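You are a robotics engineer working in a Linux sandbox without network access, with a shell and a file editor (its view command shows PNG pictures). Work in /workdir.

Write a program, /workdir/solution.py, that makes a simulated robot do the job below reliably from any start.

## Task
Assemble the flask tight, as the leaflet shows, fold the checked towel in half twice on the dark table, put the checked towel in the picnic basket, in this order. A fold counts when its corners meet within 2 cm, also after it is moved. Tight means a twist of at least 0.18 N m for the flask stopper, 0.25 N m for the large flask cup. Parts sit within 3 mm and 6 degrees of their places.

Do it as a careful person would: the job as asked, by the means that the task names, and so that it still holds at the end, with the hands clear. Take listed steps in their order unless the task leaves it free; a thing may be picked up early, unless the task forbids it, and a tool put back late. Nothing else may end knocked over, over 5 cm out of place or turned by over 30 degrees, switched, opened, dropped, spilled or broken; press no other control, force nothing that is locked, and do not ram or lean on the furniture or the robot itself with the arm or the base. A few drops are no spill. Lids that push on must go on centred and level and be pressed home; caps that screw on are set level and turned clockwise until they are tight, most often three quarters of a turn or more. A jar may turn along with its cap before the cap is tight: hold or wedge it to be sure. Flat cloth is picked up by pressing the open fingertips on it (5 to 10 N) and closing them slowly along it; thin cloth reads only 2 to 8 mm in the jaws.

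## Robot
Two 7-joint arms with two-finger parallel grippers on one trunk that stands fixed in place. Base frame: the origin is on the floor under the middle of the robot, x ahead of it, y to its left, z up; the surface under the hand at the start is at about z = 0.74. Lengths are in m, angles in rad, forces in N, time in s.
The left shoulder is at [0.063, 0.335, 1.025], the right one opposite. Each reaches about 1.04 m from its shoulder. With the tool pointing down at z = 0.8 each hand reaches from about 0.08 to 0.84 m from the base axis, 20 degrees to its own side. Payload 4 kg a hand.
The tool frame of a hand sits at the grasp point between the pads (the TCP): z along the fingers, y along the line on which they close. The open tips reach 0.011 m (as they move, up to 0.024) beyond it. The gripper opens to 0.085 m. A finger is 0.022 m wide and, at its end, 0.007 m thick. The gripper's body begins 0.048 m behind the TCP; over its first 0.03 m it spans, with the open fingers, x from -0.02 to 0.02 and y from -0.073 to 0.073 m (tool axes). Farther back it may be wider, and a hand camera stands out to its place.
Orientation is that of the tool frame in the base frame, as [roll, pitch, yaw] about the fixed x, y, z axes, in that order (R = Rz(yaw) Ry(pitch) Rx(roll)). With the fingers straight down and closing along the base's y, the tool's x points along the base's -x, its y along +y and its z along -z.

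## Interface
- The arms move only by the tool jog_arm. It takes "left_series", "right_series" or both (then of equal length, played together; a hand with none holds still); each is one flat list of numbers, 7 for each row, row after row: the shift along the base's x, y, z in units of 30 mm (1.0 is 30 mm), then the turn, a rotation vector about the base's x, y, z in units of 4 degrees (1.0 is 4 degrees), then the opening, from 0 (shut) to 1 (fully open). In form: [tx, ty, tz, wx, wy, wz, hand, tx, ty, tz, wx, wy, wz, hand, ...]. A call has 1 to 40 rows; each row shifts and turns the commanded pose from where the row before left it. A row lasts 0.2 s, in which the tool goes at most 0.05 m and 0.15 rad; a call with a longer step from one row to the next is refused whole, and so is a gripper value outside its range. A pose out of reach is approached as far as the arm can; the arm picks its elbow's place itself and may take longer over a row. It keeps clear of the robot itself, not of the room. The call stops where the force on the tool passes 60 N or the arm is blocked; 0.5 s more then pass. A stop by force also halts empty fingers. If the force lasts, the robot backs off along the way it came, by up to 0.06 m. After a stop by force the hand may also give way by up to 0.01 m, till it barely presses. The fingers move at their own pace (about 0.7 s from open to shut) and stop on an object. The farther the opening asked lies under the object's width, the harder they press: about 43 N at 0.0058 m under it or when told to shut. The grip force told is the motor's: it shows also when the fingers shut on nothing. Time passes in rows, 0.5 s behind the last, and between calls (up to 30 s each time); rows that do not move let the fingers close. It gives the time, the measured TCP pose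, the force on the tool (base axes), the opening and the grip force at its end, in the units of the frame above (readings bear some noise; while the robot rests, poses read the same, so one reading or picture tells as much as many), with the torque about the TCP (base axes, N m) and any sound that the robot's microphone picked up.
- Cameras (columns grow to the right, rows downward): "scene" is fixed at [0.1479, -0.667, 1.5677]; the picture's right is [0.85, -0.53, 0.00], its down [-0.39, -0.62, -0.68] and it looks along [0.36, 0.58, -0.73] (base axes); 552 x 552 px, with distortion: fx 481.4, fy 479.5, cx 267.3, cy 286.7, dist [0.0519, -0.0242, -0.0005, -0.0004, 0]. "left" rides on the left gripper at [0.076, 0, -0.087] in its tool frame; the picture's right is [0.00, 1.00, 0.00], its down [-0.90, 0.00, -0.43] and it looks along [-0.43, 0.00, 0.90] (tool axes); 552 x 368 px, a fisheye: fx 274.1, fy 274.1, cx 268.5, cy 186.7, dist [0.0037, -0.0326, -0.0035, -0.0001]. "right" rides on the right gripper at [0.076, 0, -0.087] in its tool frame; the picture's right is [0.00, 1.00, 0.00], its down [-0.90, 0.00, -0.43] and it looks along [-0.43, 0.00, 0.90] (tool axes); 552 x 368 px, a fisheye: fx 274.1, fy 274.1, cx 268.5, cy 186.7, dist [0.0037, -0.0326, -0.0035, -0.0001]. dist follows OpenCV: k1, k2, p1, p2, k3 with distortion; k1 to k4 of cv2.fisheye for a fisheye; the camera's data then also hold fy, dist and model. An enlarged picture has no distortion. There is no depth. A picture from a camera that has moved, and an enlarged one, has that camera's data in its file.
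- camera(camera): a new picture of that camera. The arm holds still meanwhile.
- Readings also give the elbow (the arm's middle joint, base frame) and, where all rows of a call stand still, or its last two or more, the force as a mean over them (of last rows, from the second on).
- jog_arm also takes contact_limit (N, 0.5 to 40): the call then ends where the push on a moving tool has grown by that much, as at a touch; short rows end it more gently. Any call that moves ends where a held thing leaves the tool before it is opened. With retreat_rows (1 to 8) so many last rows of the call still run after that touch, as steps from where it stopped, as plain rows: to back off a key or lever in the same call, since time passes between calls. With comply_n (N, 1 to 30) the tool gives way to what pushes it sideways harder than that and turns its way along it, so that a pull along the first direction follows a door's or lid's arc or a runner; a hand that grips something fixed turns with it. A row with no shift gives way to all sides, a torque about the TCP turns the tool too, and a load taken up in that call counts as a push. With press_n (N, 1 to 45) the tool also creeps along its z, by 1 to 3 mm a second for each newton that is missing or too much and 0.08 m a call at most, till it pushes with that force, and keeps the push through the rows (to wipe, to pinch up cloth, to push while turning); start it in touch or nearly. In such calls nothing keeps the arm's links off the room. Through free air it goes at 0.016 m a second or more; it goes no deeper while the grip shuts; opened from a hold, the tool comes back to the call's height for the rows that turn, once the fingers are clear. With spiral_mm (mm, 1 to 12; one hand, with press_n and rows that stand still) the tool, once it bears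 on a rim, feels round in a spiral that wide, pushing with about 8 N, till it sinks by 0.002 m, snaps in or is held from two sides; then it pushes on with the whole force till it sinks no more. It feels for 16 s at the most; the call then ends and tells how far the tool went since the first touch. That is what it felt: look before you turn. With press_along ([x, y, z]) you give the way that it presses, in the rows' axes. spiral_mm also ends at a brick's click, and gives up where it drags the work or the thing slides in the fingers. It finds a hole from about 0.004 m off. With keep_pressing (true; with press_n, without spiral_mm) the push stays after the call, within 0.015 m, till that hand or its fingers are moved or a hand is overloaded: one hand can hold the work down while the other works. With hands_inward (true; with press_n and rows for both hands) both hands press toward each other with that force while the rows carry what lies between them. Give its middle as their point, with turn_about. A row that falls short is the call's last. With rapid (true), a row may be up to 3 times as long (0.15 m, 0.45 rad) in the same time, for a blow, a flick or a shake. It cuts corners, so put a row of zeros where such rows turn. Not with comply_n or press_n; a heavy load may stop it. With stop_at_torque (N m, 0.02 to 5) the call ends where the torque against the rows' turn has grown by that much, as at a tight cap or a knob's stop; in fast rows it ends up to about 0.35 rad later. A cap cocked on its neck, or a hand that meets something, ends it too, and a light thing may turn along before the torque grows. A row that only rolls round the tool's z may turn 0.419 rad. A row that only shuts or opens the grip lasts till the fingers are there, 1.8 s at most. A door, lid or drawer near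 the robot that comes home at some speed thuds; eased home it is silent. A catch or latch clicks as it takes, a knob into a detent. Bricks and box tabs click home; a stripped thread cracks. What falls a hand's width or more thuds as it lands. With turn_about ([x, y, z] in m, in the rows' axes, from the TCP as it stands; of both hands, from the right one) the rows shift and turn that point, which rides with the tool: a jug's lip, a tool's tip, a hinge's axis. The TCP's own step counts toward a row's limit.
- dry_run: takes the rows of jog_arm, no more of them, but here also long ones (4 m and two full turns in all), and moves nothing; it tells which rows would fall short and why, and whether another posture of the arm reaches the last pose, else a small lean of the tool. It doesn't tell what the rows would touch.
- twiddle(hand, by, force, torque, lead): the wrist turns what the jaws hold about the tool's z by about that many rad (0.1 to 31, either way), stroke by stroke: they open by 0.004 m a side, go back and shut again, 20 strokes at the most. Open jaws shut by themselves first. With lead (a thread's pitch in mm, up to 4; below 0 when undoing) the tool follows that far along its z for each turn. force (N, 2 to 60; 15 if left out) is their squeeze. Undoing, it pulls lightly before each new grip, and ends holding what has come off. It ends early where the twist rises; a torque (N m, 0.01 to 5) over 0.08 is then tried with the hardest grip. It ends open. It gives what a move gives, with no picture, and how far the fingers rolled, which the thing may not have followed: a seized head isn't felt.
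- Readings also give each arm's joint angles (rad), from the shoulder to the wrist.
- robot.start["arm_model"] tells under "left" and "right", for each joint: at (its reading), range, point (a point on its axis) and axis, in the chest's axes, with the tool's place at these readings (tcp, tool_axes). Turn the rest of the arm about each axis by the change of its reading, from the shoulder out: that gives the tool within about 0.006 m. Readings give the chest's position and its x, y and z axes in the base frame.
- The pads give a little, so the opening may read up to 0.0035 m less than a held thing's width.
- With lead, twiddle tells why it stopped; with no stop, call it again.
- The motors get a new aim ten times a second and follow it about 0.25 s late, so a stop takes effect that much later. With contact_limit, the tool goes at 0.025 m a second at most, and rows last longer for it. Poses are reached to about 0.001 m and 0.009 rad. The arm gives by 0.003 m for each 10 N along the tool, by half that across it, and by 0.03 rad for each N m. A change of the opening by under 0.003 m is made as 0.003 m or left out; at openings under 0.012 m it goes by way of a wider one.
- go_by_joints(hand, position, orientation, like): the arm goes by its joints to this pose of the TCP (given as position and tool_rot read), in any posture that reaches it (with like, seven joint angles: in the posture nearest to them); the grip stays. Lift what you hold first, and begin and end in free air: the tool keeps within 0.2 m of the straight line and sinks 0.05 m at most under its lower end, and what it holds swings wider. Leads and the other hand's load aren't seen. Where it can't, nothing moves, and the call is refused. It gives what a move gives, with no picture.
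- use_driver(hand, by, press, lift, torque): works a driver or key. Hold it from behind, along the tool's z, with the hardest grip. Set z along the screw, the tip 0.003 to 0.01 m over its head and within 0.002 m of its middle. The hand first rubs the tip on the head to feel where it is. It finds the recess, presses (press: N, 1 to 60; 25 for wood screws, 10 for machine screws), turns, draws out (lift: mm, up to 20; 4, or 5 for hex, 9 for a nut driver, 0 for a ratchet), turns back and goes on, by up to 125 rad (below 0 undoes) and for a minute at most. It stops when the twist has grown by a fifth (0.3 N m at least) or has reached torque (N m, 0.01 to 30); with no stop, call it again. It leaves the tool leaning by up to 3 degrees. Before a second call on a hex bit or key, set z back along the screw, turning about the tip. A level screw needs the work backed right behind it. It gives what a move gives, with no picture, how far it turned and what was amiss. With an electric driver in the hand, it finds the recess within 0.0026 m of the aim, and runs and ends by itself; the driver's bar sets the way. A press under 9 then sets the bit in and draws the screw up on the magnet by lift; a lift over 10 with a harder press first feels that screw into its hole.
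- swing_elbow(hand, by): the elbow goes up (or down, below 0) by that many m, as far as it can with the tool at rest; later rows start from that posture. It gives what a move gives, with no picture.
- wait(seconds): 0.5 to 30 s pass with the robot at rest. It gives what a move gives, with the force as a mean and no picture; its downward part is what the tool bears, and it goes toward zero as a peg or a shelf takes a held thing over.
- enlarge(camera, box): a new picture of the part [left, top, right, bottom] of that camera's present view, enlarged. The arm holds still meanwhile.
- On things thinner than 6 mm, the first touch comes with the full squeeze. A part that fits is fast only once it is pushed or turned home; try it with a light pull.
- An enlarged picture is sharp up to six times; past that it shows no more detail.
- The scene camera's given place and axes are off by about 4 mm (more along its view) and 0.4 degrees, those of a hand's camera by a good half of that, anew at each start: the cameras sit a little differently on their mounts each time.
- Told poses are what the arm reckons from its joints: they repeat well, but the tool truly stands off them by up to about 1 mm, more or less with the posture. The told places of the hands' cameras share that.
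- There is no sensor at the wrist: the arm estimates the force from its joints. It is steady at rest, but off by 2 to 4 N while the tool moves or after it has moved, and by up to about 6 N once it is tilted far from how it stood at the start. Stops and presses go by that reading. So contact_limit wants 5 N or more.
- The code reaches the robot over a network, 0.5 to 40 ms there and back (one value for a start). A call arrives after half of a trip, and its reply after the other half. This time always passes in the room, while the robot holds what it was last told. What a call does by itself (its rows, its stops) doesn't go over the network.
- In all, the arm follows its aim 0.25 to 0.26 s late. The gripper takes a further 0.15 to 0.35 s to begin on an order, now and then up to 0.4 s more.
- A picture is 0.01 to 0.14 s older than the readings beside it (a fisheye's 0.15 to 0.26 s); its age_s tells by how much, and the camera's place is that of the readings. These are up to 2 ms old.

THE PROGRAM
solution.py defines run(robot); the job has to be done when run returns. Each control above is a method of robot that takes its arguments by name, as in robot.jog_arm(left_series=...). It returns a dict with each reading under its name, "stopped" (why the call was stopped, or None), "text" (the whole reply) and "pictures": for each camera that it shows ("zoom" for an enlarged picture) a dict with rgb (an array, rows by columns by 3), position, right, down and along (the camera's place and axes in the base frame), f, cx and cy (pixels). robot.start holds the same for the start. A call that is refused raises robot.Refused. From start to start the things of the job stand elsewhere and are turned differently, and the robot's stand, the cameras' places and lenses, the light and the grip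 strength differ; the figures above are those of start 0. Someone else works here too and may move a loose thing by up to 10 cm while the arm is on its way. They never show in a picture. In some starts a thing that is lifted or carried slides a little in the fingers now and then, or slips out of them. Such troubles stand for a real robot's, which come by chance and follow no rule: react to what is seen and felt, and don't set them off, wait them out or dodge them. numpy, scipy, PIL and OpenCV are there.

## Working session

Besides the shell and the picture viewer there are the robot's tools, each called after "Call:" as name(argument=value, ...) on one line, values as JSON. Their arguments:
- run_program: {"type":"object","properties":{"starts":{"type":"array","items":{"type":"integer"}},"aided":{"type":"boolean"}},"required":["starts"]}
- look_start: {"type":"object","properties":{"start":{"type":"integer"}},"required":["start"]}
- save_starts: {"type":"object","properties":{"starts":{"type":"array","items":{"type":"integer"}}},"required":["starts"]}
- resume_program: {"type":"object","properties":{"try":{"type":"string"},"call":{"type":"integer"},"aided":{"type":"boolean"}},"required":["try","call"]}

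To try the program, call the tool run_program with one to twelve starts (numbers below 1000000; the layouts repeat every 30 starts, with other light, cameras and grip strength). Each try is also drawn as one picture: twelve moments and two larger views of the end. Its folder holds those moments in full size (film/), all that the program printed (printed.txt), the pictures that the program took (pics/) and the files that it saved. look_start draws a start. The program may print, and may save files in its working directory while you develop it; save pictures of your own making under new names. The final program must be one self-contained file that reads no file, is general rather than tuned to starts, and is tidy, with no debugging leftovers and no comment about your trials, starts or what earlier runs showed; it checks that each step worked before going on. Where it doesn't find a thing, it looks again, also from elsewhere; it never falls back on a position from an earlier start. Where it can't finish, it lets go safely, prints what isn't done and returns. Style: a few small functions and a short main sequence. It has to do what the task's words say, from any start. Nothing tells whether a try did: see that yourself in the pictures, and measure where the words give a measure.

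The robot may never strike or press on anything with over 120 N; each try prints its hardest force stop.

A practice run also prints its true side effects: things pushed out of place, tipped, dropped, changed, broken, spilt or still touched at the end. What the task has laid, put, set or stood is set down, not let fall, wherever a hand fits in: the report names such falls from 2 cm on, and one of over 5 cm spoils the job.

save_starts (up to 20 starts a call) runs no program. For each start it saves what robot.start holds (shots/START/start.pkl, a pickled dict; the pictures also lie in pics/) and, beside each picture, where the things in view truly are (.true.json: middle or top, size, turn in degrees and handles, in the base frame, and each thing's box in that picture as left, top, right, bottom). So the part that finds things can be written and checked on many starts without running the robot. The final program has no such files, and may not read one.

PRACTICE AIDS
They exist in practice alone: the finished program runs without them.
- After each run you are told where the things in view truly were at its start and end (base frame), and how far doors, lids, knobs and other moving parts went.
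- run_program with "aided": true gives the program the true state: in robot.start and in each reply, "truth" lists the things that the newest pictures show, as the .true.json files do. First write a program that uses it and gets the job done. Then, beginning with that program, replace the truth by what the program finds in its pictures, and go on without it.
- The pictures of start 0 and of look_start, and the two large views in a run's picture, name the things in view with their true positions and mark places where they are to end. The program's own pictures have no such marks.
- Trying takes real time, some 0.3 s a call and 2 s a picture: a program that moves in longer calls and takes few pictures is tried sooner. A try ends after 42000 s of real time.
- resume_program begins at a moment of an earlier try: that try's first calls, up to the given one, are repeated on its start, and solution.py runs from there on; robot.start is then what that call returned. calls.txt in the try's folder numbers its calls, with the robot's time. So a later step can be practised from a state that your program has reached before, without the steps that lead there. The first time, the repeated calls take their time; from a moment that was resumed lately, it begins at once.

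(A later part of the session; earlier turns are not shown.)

```bash
cd /workdir && cat src/f_towel.py src/g_main.py
```

```text
# ---------------------------------------------------------------- spreading, folding and packing the towel

OVERHANG = 0.03                             # how far the folded towel is pushed out over the table's edge


def spans(outline):
    """The towel's width at three distances from its near edge, and its depth at three places."""
    ahead, left, centre = outline.ahead, outline.left, outline.centre
    hem = outline.edge(centre, -ahead)
    return (np.array([outline.chord(hem + depth * ahead, left) for depth in (0.04, 0.13, 0.21)]),
            np.array([outline.chord(centre + out * outline.size[1] * left, ahead) for out in (-0.42, 0, 0.42)]))


def lies_open(outline):
    """Whether the towel shows its whole length and breadth, but for a far hem that may be turned back."""
    widths, depths = spans(outline)
    log("    widths", np.round(widths, 3), "depths", np.round(depths, 3))
    return np.all(np.abs(widths - LONG) < 0.012) and np.all((depths > 0.255) & (depths < SHORT + 0.012))


def corners_clean(outline, slack):
    """Whether no corner is turned in. Those of a far hem that is turned back get smoothed in the first fold."""
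    ends = (-1, 1) if spans(outline)[1][1] > SHORT - 0.018 else (-1,)
    return all(outline.corner(end, side)[1] < slack for end in ends for side in (1, -1))


def lies_narrow(outline):
    """Whether the towel lies as it would with a short hem turned over."""
    widths, depths = spans(outline)
    return 0.345 < widths.min() < LONG - 0.012 and np.ptp(widths) < 0.05 and depths.min() > 0.22


def hem_poses(arms, table, outline, first, second):
    """Poses in which the hands pinch the towel at two vertices, the left one's first; None if they can't.
    Jaws that close across a hem crease it, so they close along whatever may be a short hem if they can."""
    axis, inward = ABREAST + wrap(bearing(second - first) - ABREAST), outline.inward(first, second)
    places = [outline.inside(vertex + 0.006 * inward, 0.015) for vertex in (first, second)]
    across, along = (axis, axis + np.pi), (axis + np.pi / 2,) * 2
    for yaws, pitch in ((across if length(second - first) > SHORT + 0.035 else along, 0), (across, 0.35)):
        poses = {arm: stance(arm, table, at(xy, 0), yaw, pitch) for arm, xy, yaw in zip(arms, places, yaws)}
        if (all(pose is not None and length(pose[1][1:]) < 0.55 for pose in poses.values())
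                and length(places[1] - places[0]) > 0.18 and arms_gap(poses) > 0.17):
            return poses
    return None


def best_poses(arms, table, outline, luck):
    """Poses for both hands at the ends of a long hem, or what comes nearest to that; None if there are none."""
    def merit(first, second):
        aslant = abs(wrap(bearing(second - first) - ABREAST))
        return outline.hem_likeness(first, second) - 2 * (first[0] + second[0]) - 0.1 * aslant + luck()

    pairs = [(first, second) for first in outline.vertices for second in outline.vertices
             if length(first - second) > 0.2 and first[1] - second[1] > -0.2 * length(first - second)]
    pairs.sort(key=lambda pair: -merit(*pair))
    return next(filter(None, (hem_poses(arms, table, outline, *pair) for pair in pairs[:12])), None)


def spread_once(arms, table, zone, outline, luck):
    """Lay the towel out anew with both hands or, if it is too small a heap for that, pinch it with one."""
    poses = best_poses(arms, table, outline, luck)
    if poses is None:
        tip = max(outline.vertices, key=lambda vertex: outline.corner_likeness(vertex) + luck())
        xy = outline.inside(tip, 0.02)
        arm, other = sorted(arms, key=lambda arm: length(xy - arm.shoulder[:2]))
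        rest(other, table)
        poses = {arm: stance(arm, table, at(xy, 0), bearing(xy - arm.shoulder[:2]))}
    mark([pose[0] for pose in poses.values() if pose])
    approach(poses)
    pinch(poses)
    if len(poses) == 2:
        carrier = Carrier(arms, table)
        by_far_hem = heading(carrier.axis + np.pi / 2) @ (outline.centre - carrier.middle) < 0
        carrier.stretch(zone)
        if carrier.span > SHORT:
            carrier.lay(zone.y, SHORT, zone.far - 0.035)
        else:
            carrier.lay_sideways(zone, np.pi / 2 if by_far_hem and np.ptp(carrier.yaws) < 1 else -np.pi / 2)
        release(arms)


def shed(arms, table, zone):
    """If a hand still holds the towel, lay it out with that hand; end with both hands open."""
    keeper = holding(arms)[-1:]
    release([arm for arm in arms if arm not in keeper and arm.width == 0], BITE)
    for arm in keeper:
        trail(arm, arms[arms[0] is arm], table, zone)


def finger_pose(tip, attitude, width, side):
    """The pose that puts the left (1) or the right (-1) fingertip at this point."""
    return tip - tool_axes(attitude) @ [0, side * width / 2, tip_reach(width)], np.array(attitude, float)


def stroke(arm, table, anchor, outward):
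    """Press down and open the jaws so that one finger stays at the anchor and the other wipes outward."""
    widths, attitude = np.linspace(0.013, JAWS, 13), [wrap(bearing(outward) + arm.winding * np.pi / 2), 0, 0]
    poses = [finger_pose(at(anchor, 0.01), attitude, width, -arm.winding) for width in widths]
    if not all(arm.reaches(*pose, 0.003) for pose in poses) or hand_room(table, poses[::12], JAWS) < 0:
        return
    if length(arm.aim - poses[0][0]) > 0.15:
        approach({arm: poses[0]})
    arm.width = widths[0]
    follow({arm: [(poses[0][0] + height * UP, poses[0][1]) for height in (0.04, 0.015, 0)]}, pause=2)
    rows = arm.rows(poses[:1] * 5 + poses + poses[-1:] * 2, [widths[0]] * 5 + [*widths, JAWS, JAWS])
    arm.call("jog_arm", **{f"{arm.side}_series": rows}, press_n=6, press_along=[0, 0, -1])
    arm.width = JAWS
    arm.resync()
    st([arm], "stroked")
    lift([arm], 0.04)


def smooth(arms, table, outline):
    """Stroke both ends of the towel outward, which opens out a hem that is turned over on top."""
    for arm, outward in zip(arms, (outline.left, -outline.left)):
        hem = outline.edge(outline.centre + 0.13 * outward, -outline.ahead)
        for inner in (hem + depth * outline.ahead for depth in (0.19, 0.11, 0.025)):
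            stroke(arm, table, outline.edge(inner, outward) - (LONG - outline.chord(inner, outward) + 0.028) * outward, outward)


def open_corners(arms, table, outline):
    """Stroke those near corners outward that may be turned up; True if there were any."""
    turned = [(arm, -arm.winding) for arm in arms if outline.corner(-1, -arm.winding)[1] > 0.008]
    for arm, side in turned:
        outward = (side * outline.left - outline.ahead) / np.sqrt(2)
        stroke(arm, table, outline.corner(-1, side)[0] - 0.06 * outward, outward)
    return bool(turned)


def spread_out(arms, table, zone):
    """Lay the towel out again and again till it lies flat; returns its outline then."""
    dice, stroked = np.random.default_rng(0), False
    for done in range(18):
        try:
            outline = see_towel(arms, table, zone)
            is_open = lies_open(outline)
            if is_open and not stroked and open_corners(arms, table, outline):
                stroked = True
            elif is_open and corners_clean(outline, 0.009 + 0.0004 * done):
                return outline
            elif not stroked and lies_narrow(outline):
                smooth(arms, table, outline)
                stroked = True
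            else:
                stroked = False
                spread_once(arms, table, zone, outline, lambda: 0.03 * done * dice.normal())
        except Mishap as mishap:
            print(f"{mishap}; trying again")
            log("MISHAP", mishap)
        shed(arms, table, zone)
    raise Failure("the towel would not lie flat")


def fold_lengthwise(arms, table, zone, outline):
    """Pinch both ends of the long middle line, so that the halves hang together, and lay them down."""
    poses = {}
    for arm, side in zip(arms, (outline.left, -outline.left)):
        middle = outline.edge(outline.centre + 0.17 * side, -outline.ahead) + SHORT / 2 * outline.ahead
        poses[arm] = stance(arm, table, at(outline.edge(middle, side) - 0.014 * side, 0), bearing(-side))
    approach(poses)
    pinch(poses, 0.041)
    carrier = Carrier(arms, table)
    carrier.carry([(carrier.middle, SHORT / 2 + 0.01, carrier.axis)])
    carrier.lay(zone.y, SHORT / 2, np.clip(0.56, table.front + 0.215, zone.far - 0.07), 0.012)
    release(arms)


def fold_across(arms, table, zone, outline):
    """Raise the strip's short middle line from its far end, clamp the sloping ridge near the hems, and lift it level."""
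    def on_ridge(arm, rise, slope, short=0.0):
        along, depth, pitch = holds[arm]
        attitude = np.array([yaw, pitch + slope, 0])
        crest = at(hems, rise) + along * np.append(np.cos(slope) * ahead, np.sin(slope))
        return crest + (depth - short - tip_reach(0)) * tool_axes(attitude)[:, 2], attitude

    far, near = arms
    ahead, yaw = outline.ahead, bearing(outline.ahead)
    middle = np.mean([outline.edge(outline.centre + 0.04 * ahead, end) for end in (outline.left, -outline.left)], 0)
    fold, hems = outline.edge(middle, ahead) - 0.017 * ahead, outline.edge(middle, -ahead)
    holds = {far: (length(fold - hems), 0.02, -0.37), near: (0.04, 0.015, 0.15)}
    poses = {far: stance(far, table, at(fold, 0), yaw, -0.22), near: on_ridge(near, 0, 0.55, 0.07)}
    poses[near] = poses[near][0] - np.append(0.03 * ahead, 0), poses[near][1]
    approach(poses)
    pinch({far: poses[far]}, 0.046, 0.003)
    follow({far: [on_ridge(far, 0.002, slope) for slope in (0.3, 0.42, 0.55)]}, step=0.015)
    squeeze(far)
    near.width = 0.06
    follow({near: [on_ridge(near, 0.002, 0.55, short) for short in (0.055, 0)]}, step=0.02, pause=1)
    peek(near, "astride", r=0.07)
    near.grip(0)
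    squeeze(near)
    st(arms, "clamped")
    follow({arm: [on_ridge(arm, rise, slope) for rise, slope in ((0.035, 0.35), (0.1, 0.12), (LONG / 2 + 0.025, 0.12))]
            for arm in arms}, step=0.02)
    carrier = Carrier(arms, table)
    carrier.keep_pitches()
    carrier.carry([(carrier.middle, LONG / 2 + 0.01, axis) for axis in (carrier.axis, ABREAST)], step=0.025, pause=2)
    rel(arms, "turned"); peek_scene(near, "turned", at(carrier.middle, 0.12), 0.17); log("    ", [np.round(1000 * (tips_of(a) - TABLE * UP)) for a in arms])
    carrier.lay(np.clip(0.05, zone.y, zone.y + 0.1), LONG / 2, table.front + 0.225, 0.006)
    release(arms)


def drift(before, after, wood, xy, most):
    """How far the checks round this place have moved toward the robot between two pictures from one place."""
    points = Grid(xy - [most + 0.03, 0.038], xy + [0.03, 0.038], 0.001).level(0.006)
    first, second = (tones(sample(view, points), wood)[..., 1] for view in (before, after))
    _, match, _, (column, row) = cv2.minMaxLoc(cv2.matchTemplate(second, first[-55:-5, 8:-8], cv2.TM_CCOEFF_NORMED))
    log("    drift", match, row - len(first) + 55, column - 8)
    if match < 0.5:
        raise Mishap("the towel went out of sight")
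    return 0.001 * np.array([row - len(first) + 55, column - 8])


def push_out(arms, table, outline):
    """Push the folded towel by its fold till its hems overhang the table's edge; returns the middle of the hems."""
    def behind(xy, height):
        return at(xy, height) - tip_reach(JAWS) * tool_axes(leaning)[:, 2], leaning

    pusher, watcher = arms
    hems, fold = (outline.edge(outline.centre, way * outline.ahead) for way in (-1, 1))
    leaning, looking = np.array([bearing(outline.ahead), 0.5, 0]), np.array([0, 0.3, 0])
    watcher.go(draw_in(watcher, lens_over(at((table.front + 0.12, hems[1] - 0.26), 0), looking, 0.36), looking), looking)
    if not follow({pusher: [behind(fold + out * outline.ahead, height)
                            for out, height in ((0.022, 0.08), (0.022, 0.02), (0.022, 0.007), (0.008, 0.007))]}, pause=2):
        raise Mishap("the hand did not get behind the towel")
    before = watcher.picture()
    for _ in range(8):
        step = min(hems[0] - table.front + OVERHANG, 0.028)
        if step < 0.002:
            follow({pusher: [(pusher.aim + shift, leaning) for shift in ([0.015, 0, 0.003], [0.015, 0, 0.12])]})
            return hems
        pusher.go(pusher.aim - [step, 0, 0], step=0.008, pause=3)
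        after = watcher.picture()
        hems, before = hems + drift(before, after, wood_colour(after), hems + [0.062, -0.025], step), after
        rel(arms, "pushed %.0f" % (1000 * (hems[0] - table.front)))
    raise Mishap("the towel did not slide")


def clamp_hems(arm, table, y):
    """Get one finger under the overhanging hems, raise them and shut the jaws on all layers."""
    def lower_tip(out, height, width=JAWS):
        return finger_pose(at((table.front - out, y), height), attitude, width, -1)

    for lean in (0, 0.15, 0.3, 0.45):
        attitude = np.array([np.pi / 2, -lean, -0.7])
        way = [lower_tip(*place) for place in ((0.045, 0.1), (0.042, 0), (0.034, -0.032), (0.006, -0.036),
                                               (0.006, -0.025), (0.01, -0.01), (0.008, 0.003))]
        if all(arm.reaches(*pose, 0.005) for pose in way):
            break
    travel(arm, table, *way[0])
    if not follow({arm: way[1:]}, step=0.011):
        raise Mishap("the finger did not get under the towel")
    peek(arm, "under", at((table.front, y), 0), 0.06)
    widths = [*np.arange(0.075, 0, -0.01), 0, 0]
    poses = [lower_tip(0.008, 0.004, max(width, 0.004)) for width in widths]
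    arm.call("jog_arm", **{f"{arm.side}_series": arm.rows(poses, widths)})
    arm.aim = poses[-1][0]
    arm.grip(0)
    squeeze(arm)
    st([arm], "clamped"); peek(arm, "clamped", r=0.06)


def lay_in_basket(arm, table, basket):
    """Lift the clamped towel, draw it over the basket's near rim and along its floor."""
    def along_basket(stations):
        centre, angle = basket
        return [stance(arm, table, at(centre + along * heading(angle), height), angle - np.pi / 2, lean, -roll)
                for along, height, roll in stations]

    def carry(route, **options):
        if not follow({arm: route}, **options) or not holding([arm], 0.003):
            raise Mishap("the towel did not follow the hand")

    tips, (yaw, lean, roll) = tips_of(arm)[:2], arm.attitude
    carry([stance(arm, table, at(tips + [back, 0], height), yaw, lean, share * roll)
           for back, height, share in ((0.005, 0.04, 0.9), (0.05, 0.14, 0.4), (0.11, 0.22, 0), (0.11, 0.28, 0))], pause=2)
    rel([arm], "lifted"); peek_scene(arm, "lifted", tips_of(arm) - 0.1 * UP, 0.17)
    carry(along_basket([(-0.185, 0.28, 0)]), pause=3)
    view = arm.picture(); pickle.dump((view, basket), open("basket.pkl", "wb")); keep(view, "basket")
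    basket = find_basket([view]) or basket
    carry(along_basket([(-0.185, 0.28, 0), (-0.185, 0.22, 0)]), pause=2)
    carry(along_basket([(-0.13, 0.19, 0), (-0.03, 0.12, 0.1), (0.03, 0.06, 0.25), (0.072, 0.022, 0.35)]), step=0.02)
    gaps(arm); peek_scene(arm, "laid", at(basket[0], 0), 0.2)
    release([arm], 0.03)


def pack(arms, table, outline, basket):
    """Take the folded towel by all its layers and lay it in the basket."""
    left, right = arms
    hems = push_out(arms, table, outline)
    rest(left, table)
    clamp_hems(right, table, hems[1])
    lay_in_basket(right, table, basket)


# ---------------------------------------------------------------- the job

def basket_cells(table, basket, outset=0.0):
    centre, angle = basket
    along, across = np.moveaxis((table.grid.xy - centre) @ np.transpose([heading(angle), heading(angle + np.pi / 2)]), -1, 0)
    return (np.abs(along) < BASKET[0] / 2 + outset) & (np.abs(across) < BASKET[1] / 2 + outset)


def towel_zone(table, basket):
    """The stretch between the basket and the things on the left; the towel is struck from the clutter."""
    x, y = np.moveaxis(table.grid.xy, -1, 0)
    table.set_clutter(table.clutter & (y > basket[0][1] + 0.6) | basket_cells(table, basket))
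    left = y[table.clutter & ~table.tall & (y > basket[0][1] + 0.6) & (x < table.front + 0.33)].min(initial=9)
    middle = max(basket[0][1] + 0.385, min(0, left - 0.3))
    return Zone(min(table.front + 0.367, x[table.tall & (np.abs(y - middle) < 0.3)].min(initial=9) - 0.004), middle)


def park_flask(arms, table, zone):
    """Stand the flask well away from the zone, unless it is there already."""
    def distance(xy):
        return np.hypot(np.maximum(xy[..., 0] - zone.far, 0), np.maximum(xy[..., 1] - zone.y - 0.25, 0)).clip(0, 0.22)

    flask = table.things[FLASK.name]
    if flask.tilt != 0 or distance(flask.xy) < 0.22:
        spots = table.spots(FLASK.name, flask.xy, 0)
        spots = spots[spots[:, 1] > zone.y]
        move(arms, table, FLASK.name, spots[np.argsort(-distance(spots), kind="stable")])


def prepare_towel_work(arms, flask):
    """Survey the table anew and make room on it; returns (table, zone, basket)."""
    for _ in range(3):
        views = survey(arms)
        table, basket = Table(views), find_basket(views)
        pickle.dump(views, open("survey2.pkl", "wb"))
        if basket:
            table.parts[FLASK.name], table.things[FLASK.name] = flask.part, flask
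            table.wipe(flask.xy, FLASK.radius)
            zone = towel_zone(table, basket)
            log("zone", zone, table.front, table.back, basket, "true", true_table(V["layout"])[1], LAYOUTS[V["layout"]]["table"], LAYOUTS[V["layout"]]["basket"])
            for arm in arms:
                rest(arm, table)
            persist(arms, table, park_flask, zone)
            log("parked", table.things[FLASK.name].xy, arms[0].readings["clock"])
            for arm in arms:
                rest(arm, table)
            return table, zone, basket
    raise Failure("the basket is nowhere to be seen")


def do_job(arms, done):
    get_ready(arms)
    views = survey(arms)
    pickle.dump(views, open("survey.pkl", "wb"))
    table = Table(views)
    assemble(arms, table, views)
    done()
    for arm in arms:
        rest(arm, table)
    table, zone, basket = prepare_towel_work(arms, table.things[FLASK.name])
    outline = spread_out(arms, table, zone)
    fold_lengthwise(arms, table, zone, outline)
    outline = see_towel(arms, table, zone); gaps(arms[0])
    fold_across(arms, table, zone, outline)
    outline = see_towel(arms, table, zone); gaps(arms[0])
    done()
    table.set_clutter(table.clutter & ~basket_cells(table, basket, 0.01))
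    pack(arms, table, outline, basket)
    rest(arms[1], table)
    gaps(arms[0]); peek_scene(arms[0], "end", at(basket[0], 0), 0.2)
    done()


def run(robot):
    readings = dict(robot.start)
    arms = Arm(robot, "left", readings), Arm(robot, "right", readings)
    to_do = ["assemble the flask", "fold the towel twice", "put the towel in the basket"]
    begin(arms)
    try:
        do_job(arms, lambda: to_do.pop(0))
    except (Failure, robot.Refused) as failure:
        print(f"Not done: {', '.join(to_do)} ({failure}).")
        log("FAILED", failure); show(arms[0], "end"); show(arms[1], "end")
```

```bash
cd /workdir && cat dev/dbg.py dev/cloth.py dev/x16.py dev/x30.py; cat dev/flow.py dev/layers.py dev/sheet.py
```

```text
import json, time
np.set_printoptions(precision=4, suppress=True, linewidth=200)
def log(*a):
    with open('log.txt','a') as f: print(*[round(float(v),4) if isinstance(v,(float,np.floating)) else v for v in a],file=f)
def show(a,tag):
    L=a.readings; h=a.side
    log(f'  {tag} {h[0]} t',L['clock'],np.round(a.position,4),np.round(a.attitude,2),'F',L[h+'_ft_force'],'T',L[h+'_ft_torque'],'op',L[h+'_opening'],L[h+'_finger_force'])
    for l in L['text'].split('\n'):
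        if not l.startswith(('clock','left_','right_','chest','left joints','right joints')): log('      >',l[:200])
def tru(a,n):
    for t in a.readings.get('truth',[]):
        if t['name']==n: return {k:v for k,v in t.items() if k not in('name','size','box','corners')}
_call=Arm.call
def _logged(self,control,**k):
    r=_call(self,control,**k)
    if control in('jog_arm','go_by_joints') and (r['stopped'] or 'out of reach' in r['text']) and 'contact_limit' not in k:
        log('   !!',r['clock'],[l[:130] for l in r['text'].split('\n') if not l.startswith(('clock','left_','right_','chest','left joints','right joints'))][-1:],*([[r[h+k] for k in('_elbow','_position','_joint angles')] for h in('left','right')] if 'blocked' in r['text'] else []))
    return r
Arm.call=_logged

import time as _t, pickle
T0=_t.time()
def tw(a,tag=''):
    t=tru(a,'checked towel')
    if t is None: log(tag,'no truth'); return None
    c=np.array(t['own_corners']); log(tag,'t',a.readings['clock'],'real',round(_t.time()-T0),str(np.round((c-[0,0,TABLE])*1000).astype(int).tolist()).replace(' ',''),'open',t['lies_open'],{k:v for k,v in t.items() if k not in('centre','own_corners','lies_open','top_z')} or ''); return c
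def scene(a,tag=''):
    a.call('camera',camera='scene'); return tw(a,tag)
def arms_of(robot):
    R=dict(robot.start); return Arm(robot,'left',R),Arm(robot,'right',R)
def which(a):
    a.call('camera',camera='scene'); b=tru(a,'picnic basket')['top']
    return min(LAYOUTS,key=lambda s:length(np.array(LAYOUTS[s]['basket'][:2])-b[:2]))
def true_table(s):
    Y=LAYOUTS[s]; cx,cy=Y['table']; t=Table.__new__(Table); t.grid=g=Grid((0.1,-1.1),(1.05,0.95),0.005); x,y=np.moveaxis(g.xy,-1,0)
    t.front,t.back=cx-0.26,cx+0.25; t.top=(abs(x-cx)<0.26)&(abs(y-cy)<1); t.parts={p.name:p for p in (FLASK,*PARTS)}
    t.tall=(x>Y['leaf'][0]-0.0725)&(abs(y-Y['leaf'][1])<0.21)|(x>cx+0.08)&(y>cy+0.2)
    b=Y['basket']; t.clutter=t.tall|(y>cy+0.11)
    t.to_tall,t.to_clutter=t.distances(t.tall),t.distances(t.clutter); t.things={}
    depth=Y['leaf'][0]-0.0725-t.front
    zone=Zone(t.front+min(depth,0.367),float(np.clip(0,b[1]+0.125+0.26,cy+0.11-0.3)))
    return t,zone
def prelude(arms):
    """set the loose parts down along the back of the table, by their true places"""
    s=which(arms[0]); Y=LAYOUTS[s]; cx,cy=Y['table']; table,zone=true_table(s); log('layout',s,Y['table'],zone)
    play({a:a.line([0.42,a.aim[1],1.15]) for a in arms})
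    for a in arms: a.swing(*rest_pose(a))
    byname={p.name:p for p in (FLASK,*PARTS)}; gone=set()
    def update():
        for n,p in byname.items():
            t=tru(arms[0],n)
            if t and n not in gone: table.things[n]=Thing(np.array(t['centre'][:2]),p)
    for n,xy in Y['parts'].items(): table.things[n]=Thing(np.array(xy),byname[n])
    arms[0].call('camera',camera='scene'); update()
    global locate
    def locate(arm,table,name):
        arm.picture(); update(); return table.things[name]
    inside=lambda xy:(xy[...,0]<table.front+0.38)&(xy[...,1]<zone.y+0.4)
    for k in range(14):
        todo=[n for n,t in table.things.items() if inside(t.xy)]
        if not todo: break
        n=min(todo,key=lambda n:-table.things[n].xy[1]-0.3*(n==FLASK.name))
        xy=table.grid.xy[::2,::2].reshape(-1,2); xy=xy[~inside(xy)&(table.grid.lookup(table.to_clutter,xy)>0.03)&(xy[:,0]<table.back-0.03)&(xy[:,0]>table.front+0.03)&(table.apart(xy,[n])>0.068)]
        xy=xy[np.argsort(-xy[:,0]-0.3*xy[:,1])]
        try: move(arms,table,n,xy)
        except Failure as f:
            log('prelude',f)
            for a in arms:
                if a.load: a.go(at([table.front-0.06,a.aim[1]],0.2),(0,0,0)); let_go(a)
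            if not isinstance(f,Mishap): table.things.pop(n,None); gone.add(n)
            else: arms[0].picture(); update()
    for a in arms: rest(a,table)
    log('prelude done',arms[0].readings['clock'],round(_t.time()-T0),{n:t.xy for n,t in table.things.items()})
    return s,table,zone
PK=[]
def keep(v,tag,c=None):
    im=np.ascontiguousarray(v['rgb'][...,::-1]); s=300/max(im.shape[:2]); im=cv2.resize(im,None,fx=s,fy=s,interpolation=cv2.INTER_AREA); o=np.zeros((300,300,3),np.uint8); o[:im.shape[0],:im.shape[1]]=im
    if c is not None:
        for k,q in enumerate(project(v,c)*s):
            if np.all(np.abs(q)<1000): cv2.circle(o,(int(q[0]),int(q[1])),4,(255,0,0),1); cv2.putText(o,str(k),(int(q[0])+5,int(q[1])),0,0.45,(255,0,0),1)
    cv2.putText(o,tag,(3,14),0,0.5,(0,255,0),1); PK.append(o)
    t=PK+[o*0]*(-len(PK)%4); cv2.imwrite('peek.png',np.vstack([np.hstack(t[i:i+4]) for i in range(0,len(t),4)]))
def corners(a):
    t=tru(a,'checked towel'); return None if t is None else np.array(t['own_corners'])
def peek(a,tag,p=None,r=0.045):
    v=a.close_up(tips_of(a) if p is None else p,r); keep(v,tag+' '+a.side[0],corners(a))
def peek_scene(a,tag,p,r=0.3):
    cam=a.call('camera',camera='scene')['pictures']['scene']; c=corners(a); q=project(cam,p); w=r*cam['f']/length(p-cam['position'])
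    v=a.call('enlarge',camera='scene',box=[int(x) for x in np.clip([q[0]-w,q[1]-w,q[0]+w,q[1]+w],0,552)])['pictures']['zoom']; keep(v,tag,c)

V={}; N=[0]
def rel(arms,tag): return scene(list(arms)[0],'   '+tag)
def st(arms,tag): log('   ',tag,*[f"{a.side[0]} {1000*a.opening:.1f}/{float(a.read('finger_force')):.0f}" for a in arms])
def draw(views,o,c=None):
    g=o.grid; P=g.level(0.003); im=np.where((g.xy[...,1]>o.centre[1])[...,None],sample(views[0],P),sample(views[1],P))[...,::-1].astype(np.uint8)
    im[o.mask&~morph(o.mask,cv2.MORPH_ERODE,1)]=(0,255,0); im=im[::-1,::-1].copy(); px=lambda p:tuple(int(v) for v in (np.array(g.shape)-1-(p[:2]-g.low)/g.pitch)[::-1])
    for p in o.vertices: cv2.circle(im,px(p),2,(0,0,255),-1)
    for k,p in enumerate([] if c is None else c): cv2.circle(im,px(p),3,(255,0,0),1); cv2.putText(im,str(k),(px(p)[0]+5,px(p)[1]),0,0.4,(255,0,0),1)
    m=int(np.clip(px(o.centre)[0],150,im.shape[1]-150)); V['grid']=g,m; return im[20:240,m-150:m+150].copy()
def record(arms,views,table,zone,o):
    c=corners(arms[1]); tw(arms[1],'SIGHT %d size %s area %.3f miss %s'%(N[0],np.round(o.size*1000),o.area/LONG/SHORT,[round(1000*o.corner(e,b)[1]) for e in (-1,1) for b in (1,-1)]))
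    pickle.dump((views,c,V.get('layout'),tuple(zone)),open('sight%d.pkl'%N[0],'wb')); cv2.imwrite('sight%d.png'%N[0],draw(views,o,c)); N[0]+=1
def mark(points):
    f='sight%d.png'%(N[0]-1); im=cv2.imread(f); g,m=V['grid']
    for p in points:
        q=(np.array(g.shape)-1-(p[:2]-g.low)/g.pitch)[::-1]-[m-150,20]; cv2.drawMarker(im,(int(q[0]),int(q[1])),(255,0,255),cv2.MARKER_TILTED_CROSS,8,2)
    cv2.imwrite(f,im)
def resumed(robot):
    arms=arms_of(robot); s=which(arms[0]); table,zone=true_table(s); V['layout']=s; return arms,s,table,zone
def gaps(a):
    c=scene(a,'RESULT'); d=c[:,None]-c; log('   max gap xy %.0f xyz %.0f'%(1000*length(d[...,:2]).max(),1000*length(d).max()),'pairs',[round(1000*length(c[i]-c[j])) for i,j in((0,3),(1,2),(0,1),(3,2))])

def begin(arms):
    V['layout']=s=which(arms[0]) if 'truth' in arms[0].readings else 0; log('layout',s,LAYOUTS[s]['table'])
def miss(arm,name,xy,first=False):
    if first: return np.round(1000*(xy[:2]-LAYOUTS[V['layout']]['parts'][name])).astype(int)
    t=tru(arm,name); return None if t is None else (np.round(1000*(xy[:2]-t['centre'][:2]),1),t.get('tilt'))
def run(robot):
    arms=L,R=arms_of(robot); s,table,zone=prelude(arms); V['layout']=s; b=LAYOUTS[s]['basket']
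    try:
        o=spread_out(arms,table,zone)
        fold_lengthwise(arms,table,zone,o); o=see_towel(arms,table,zone); gaps(L); peek_scene(L,'f1',at(o.centre,0),0.25)
        fold_across(arms,table,zone,o); o=see_towel(arms,table,zone); gaps(L); peek_scene(L,'f2',at(o.centre,0),0.15)
        pack(arms,table,o,(np.array(b[:2]),np.radians(b[2]+90))); rest(R,table); gaps(L); peek_scene(L,'end',at(b[:2],0),0.2)
    except Failure as f: log('FAILED',f)
def run(robot):
    arms,s,table,zone=resumed(robot); L,R=arms; b=LAYOUTS[s]['basket']; gaps(L)
    o=see_towel(arms,table,zone)
    try:
        pack(arms,table,o,(np.array(b[:2]),np.radians(b[2]+90)))
    except Failure as f: log('FAILED',f); return
    R.go(at(np.array(b[:2])+[-0.05,0.0],0.25),(0,0.2,0),pause=2); peek(R,'end',at(b[:2],0.01),0.16); gaps(L)
import re,glob,sys
for d in sorted(glob.glob(f'/workdir/runs/{sys.argv[1]}_start*')):
    out=[]
    for l in open(d+'/log.txt'):
        if l.startswith('SIGHT'): out.append('|%s a%s'%(l.split()[1],re.search(r'area (\S+)',l)[1][1:4]))
        elif 'taut' in l: out.append('T'+l.split()[1][2:])
        elif 'MISHAP' in l and out: out.append('M')
        elif 'stroked' in l and out[-1]!='S': out.append('S')
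        elif '!!' in l and out: out.append('!!')
        elif 'max gap' in l: out.append('[%s]'%l.split()[5])
        elif 'clamped r' in l: out.append('clamp'+l.split()[2])
        elif 'FAILED' in l: out.append(l.strip()[:70])
    print(d.split('start')[-1],' '.join(out))
import glob,sys,re,json,numpy as np
# corners as T1 (near-left), T2 (far-left), B2 (far-right), B1 (near-right), relative to their mean
def cs(l): return np.array(json.loads(re.search(r'\[\[.*\]\]',l)[0]))
for run in sys.argv[1:]:
  for d in sorted(glob.glob(f'/workdir/runs/{run}_start*'),key=lambda d:int(d.split('start')[1])):
    L=[l for l in open(d+'/log.txt').read().split('\n')]; R=[i for i,l in enumerate(L) if l.startswith('RESULT') and '[[' in l]
    if len(R)<2: continue
    S=[l for l in L[:R[0]] if l.startswith('SIGHT')]; c=cs(S[-2]); o=np.argsort(-c[:,1]); l=sorted(o[:2],key=lambda i:c[i,0]); r=sorted(o[2:],key=lambda i:-c[i,0]); o=l+r
    f1=cs(L[R[0]])[o]; out='%s %s z0 %2d %2d F1 L%3d%3d z%2d R%3d%3d z%2d'%(run,d.split('start')[1],c[o[0],2],c[o[3],2],*(f1[0]-f1[1])[:2],f1[0,2],*(f1[3]-f1[2])[:2],f1[3,2])
    cl=[x.split() for x in L[R[0]:R[1]] if 'clamped l' in x]; out+=' g %s %s'%(cl[0][2][:3],cl[0][4][:3]) if cl else ''
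    for k in (1,-1):
        if k==-1 and (len(R)<4 or run=='069'): continue
        c=cs(L[R[k]])[o].astype(float); c[:,2]-=c[:,2].min()
        if k==-1: c[:,:2]*=-1
        g=np.linalg.norm(c[:,None]-c,axis=-1).max(); m=c.mean(0)*[1,1,0]; c-=m
        out+=' | %3.0f '%g+' '.join('%3.0f%4.0f%3.0f,'%tuple(p) for p in c)
    print(out)
import sys,cv2,numpy as np,glob
# usage: sheet.py RUN start:sights ...   e.g. 058 0:3,4,10
ims=[]
for a in sys.argv[2:]:
    s,ks=a.split(':')
    for k in ks.split(','):
        im=cv2.imread(glob.glob(f'/workdir/runs/{sys.argv[1]}*_start{s}/sight{k}.png')[0]); o=np.zeros((220,300,3),np.uint8); o[:im.shape[0],:im.shape[1]]=im; cv2.putText(o,f'{s}:{k}',(2,12),0,0.45,(255,255,0),1); ims.append(o)
ims+=[ims[0]*0]*(-len(ims)%4)
cv2.imwrite('/tmp/m.png',np.vstack([np.hstack(ims[i:i+4]) for i in range(0,len(ims),4)]))
```

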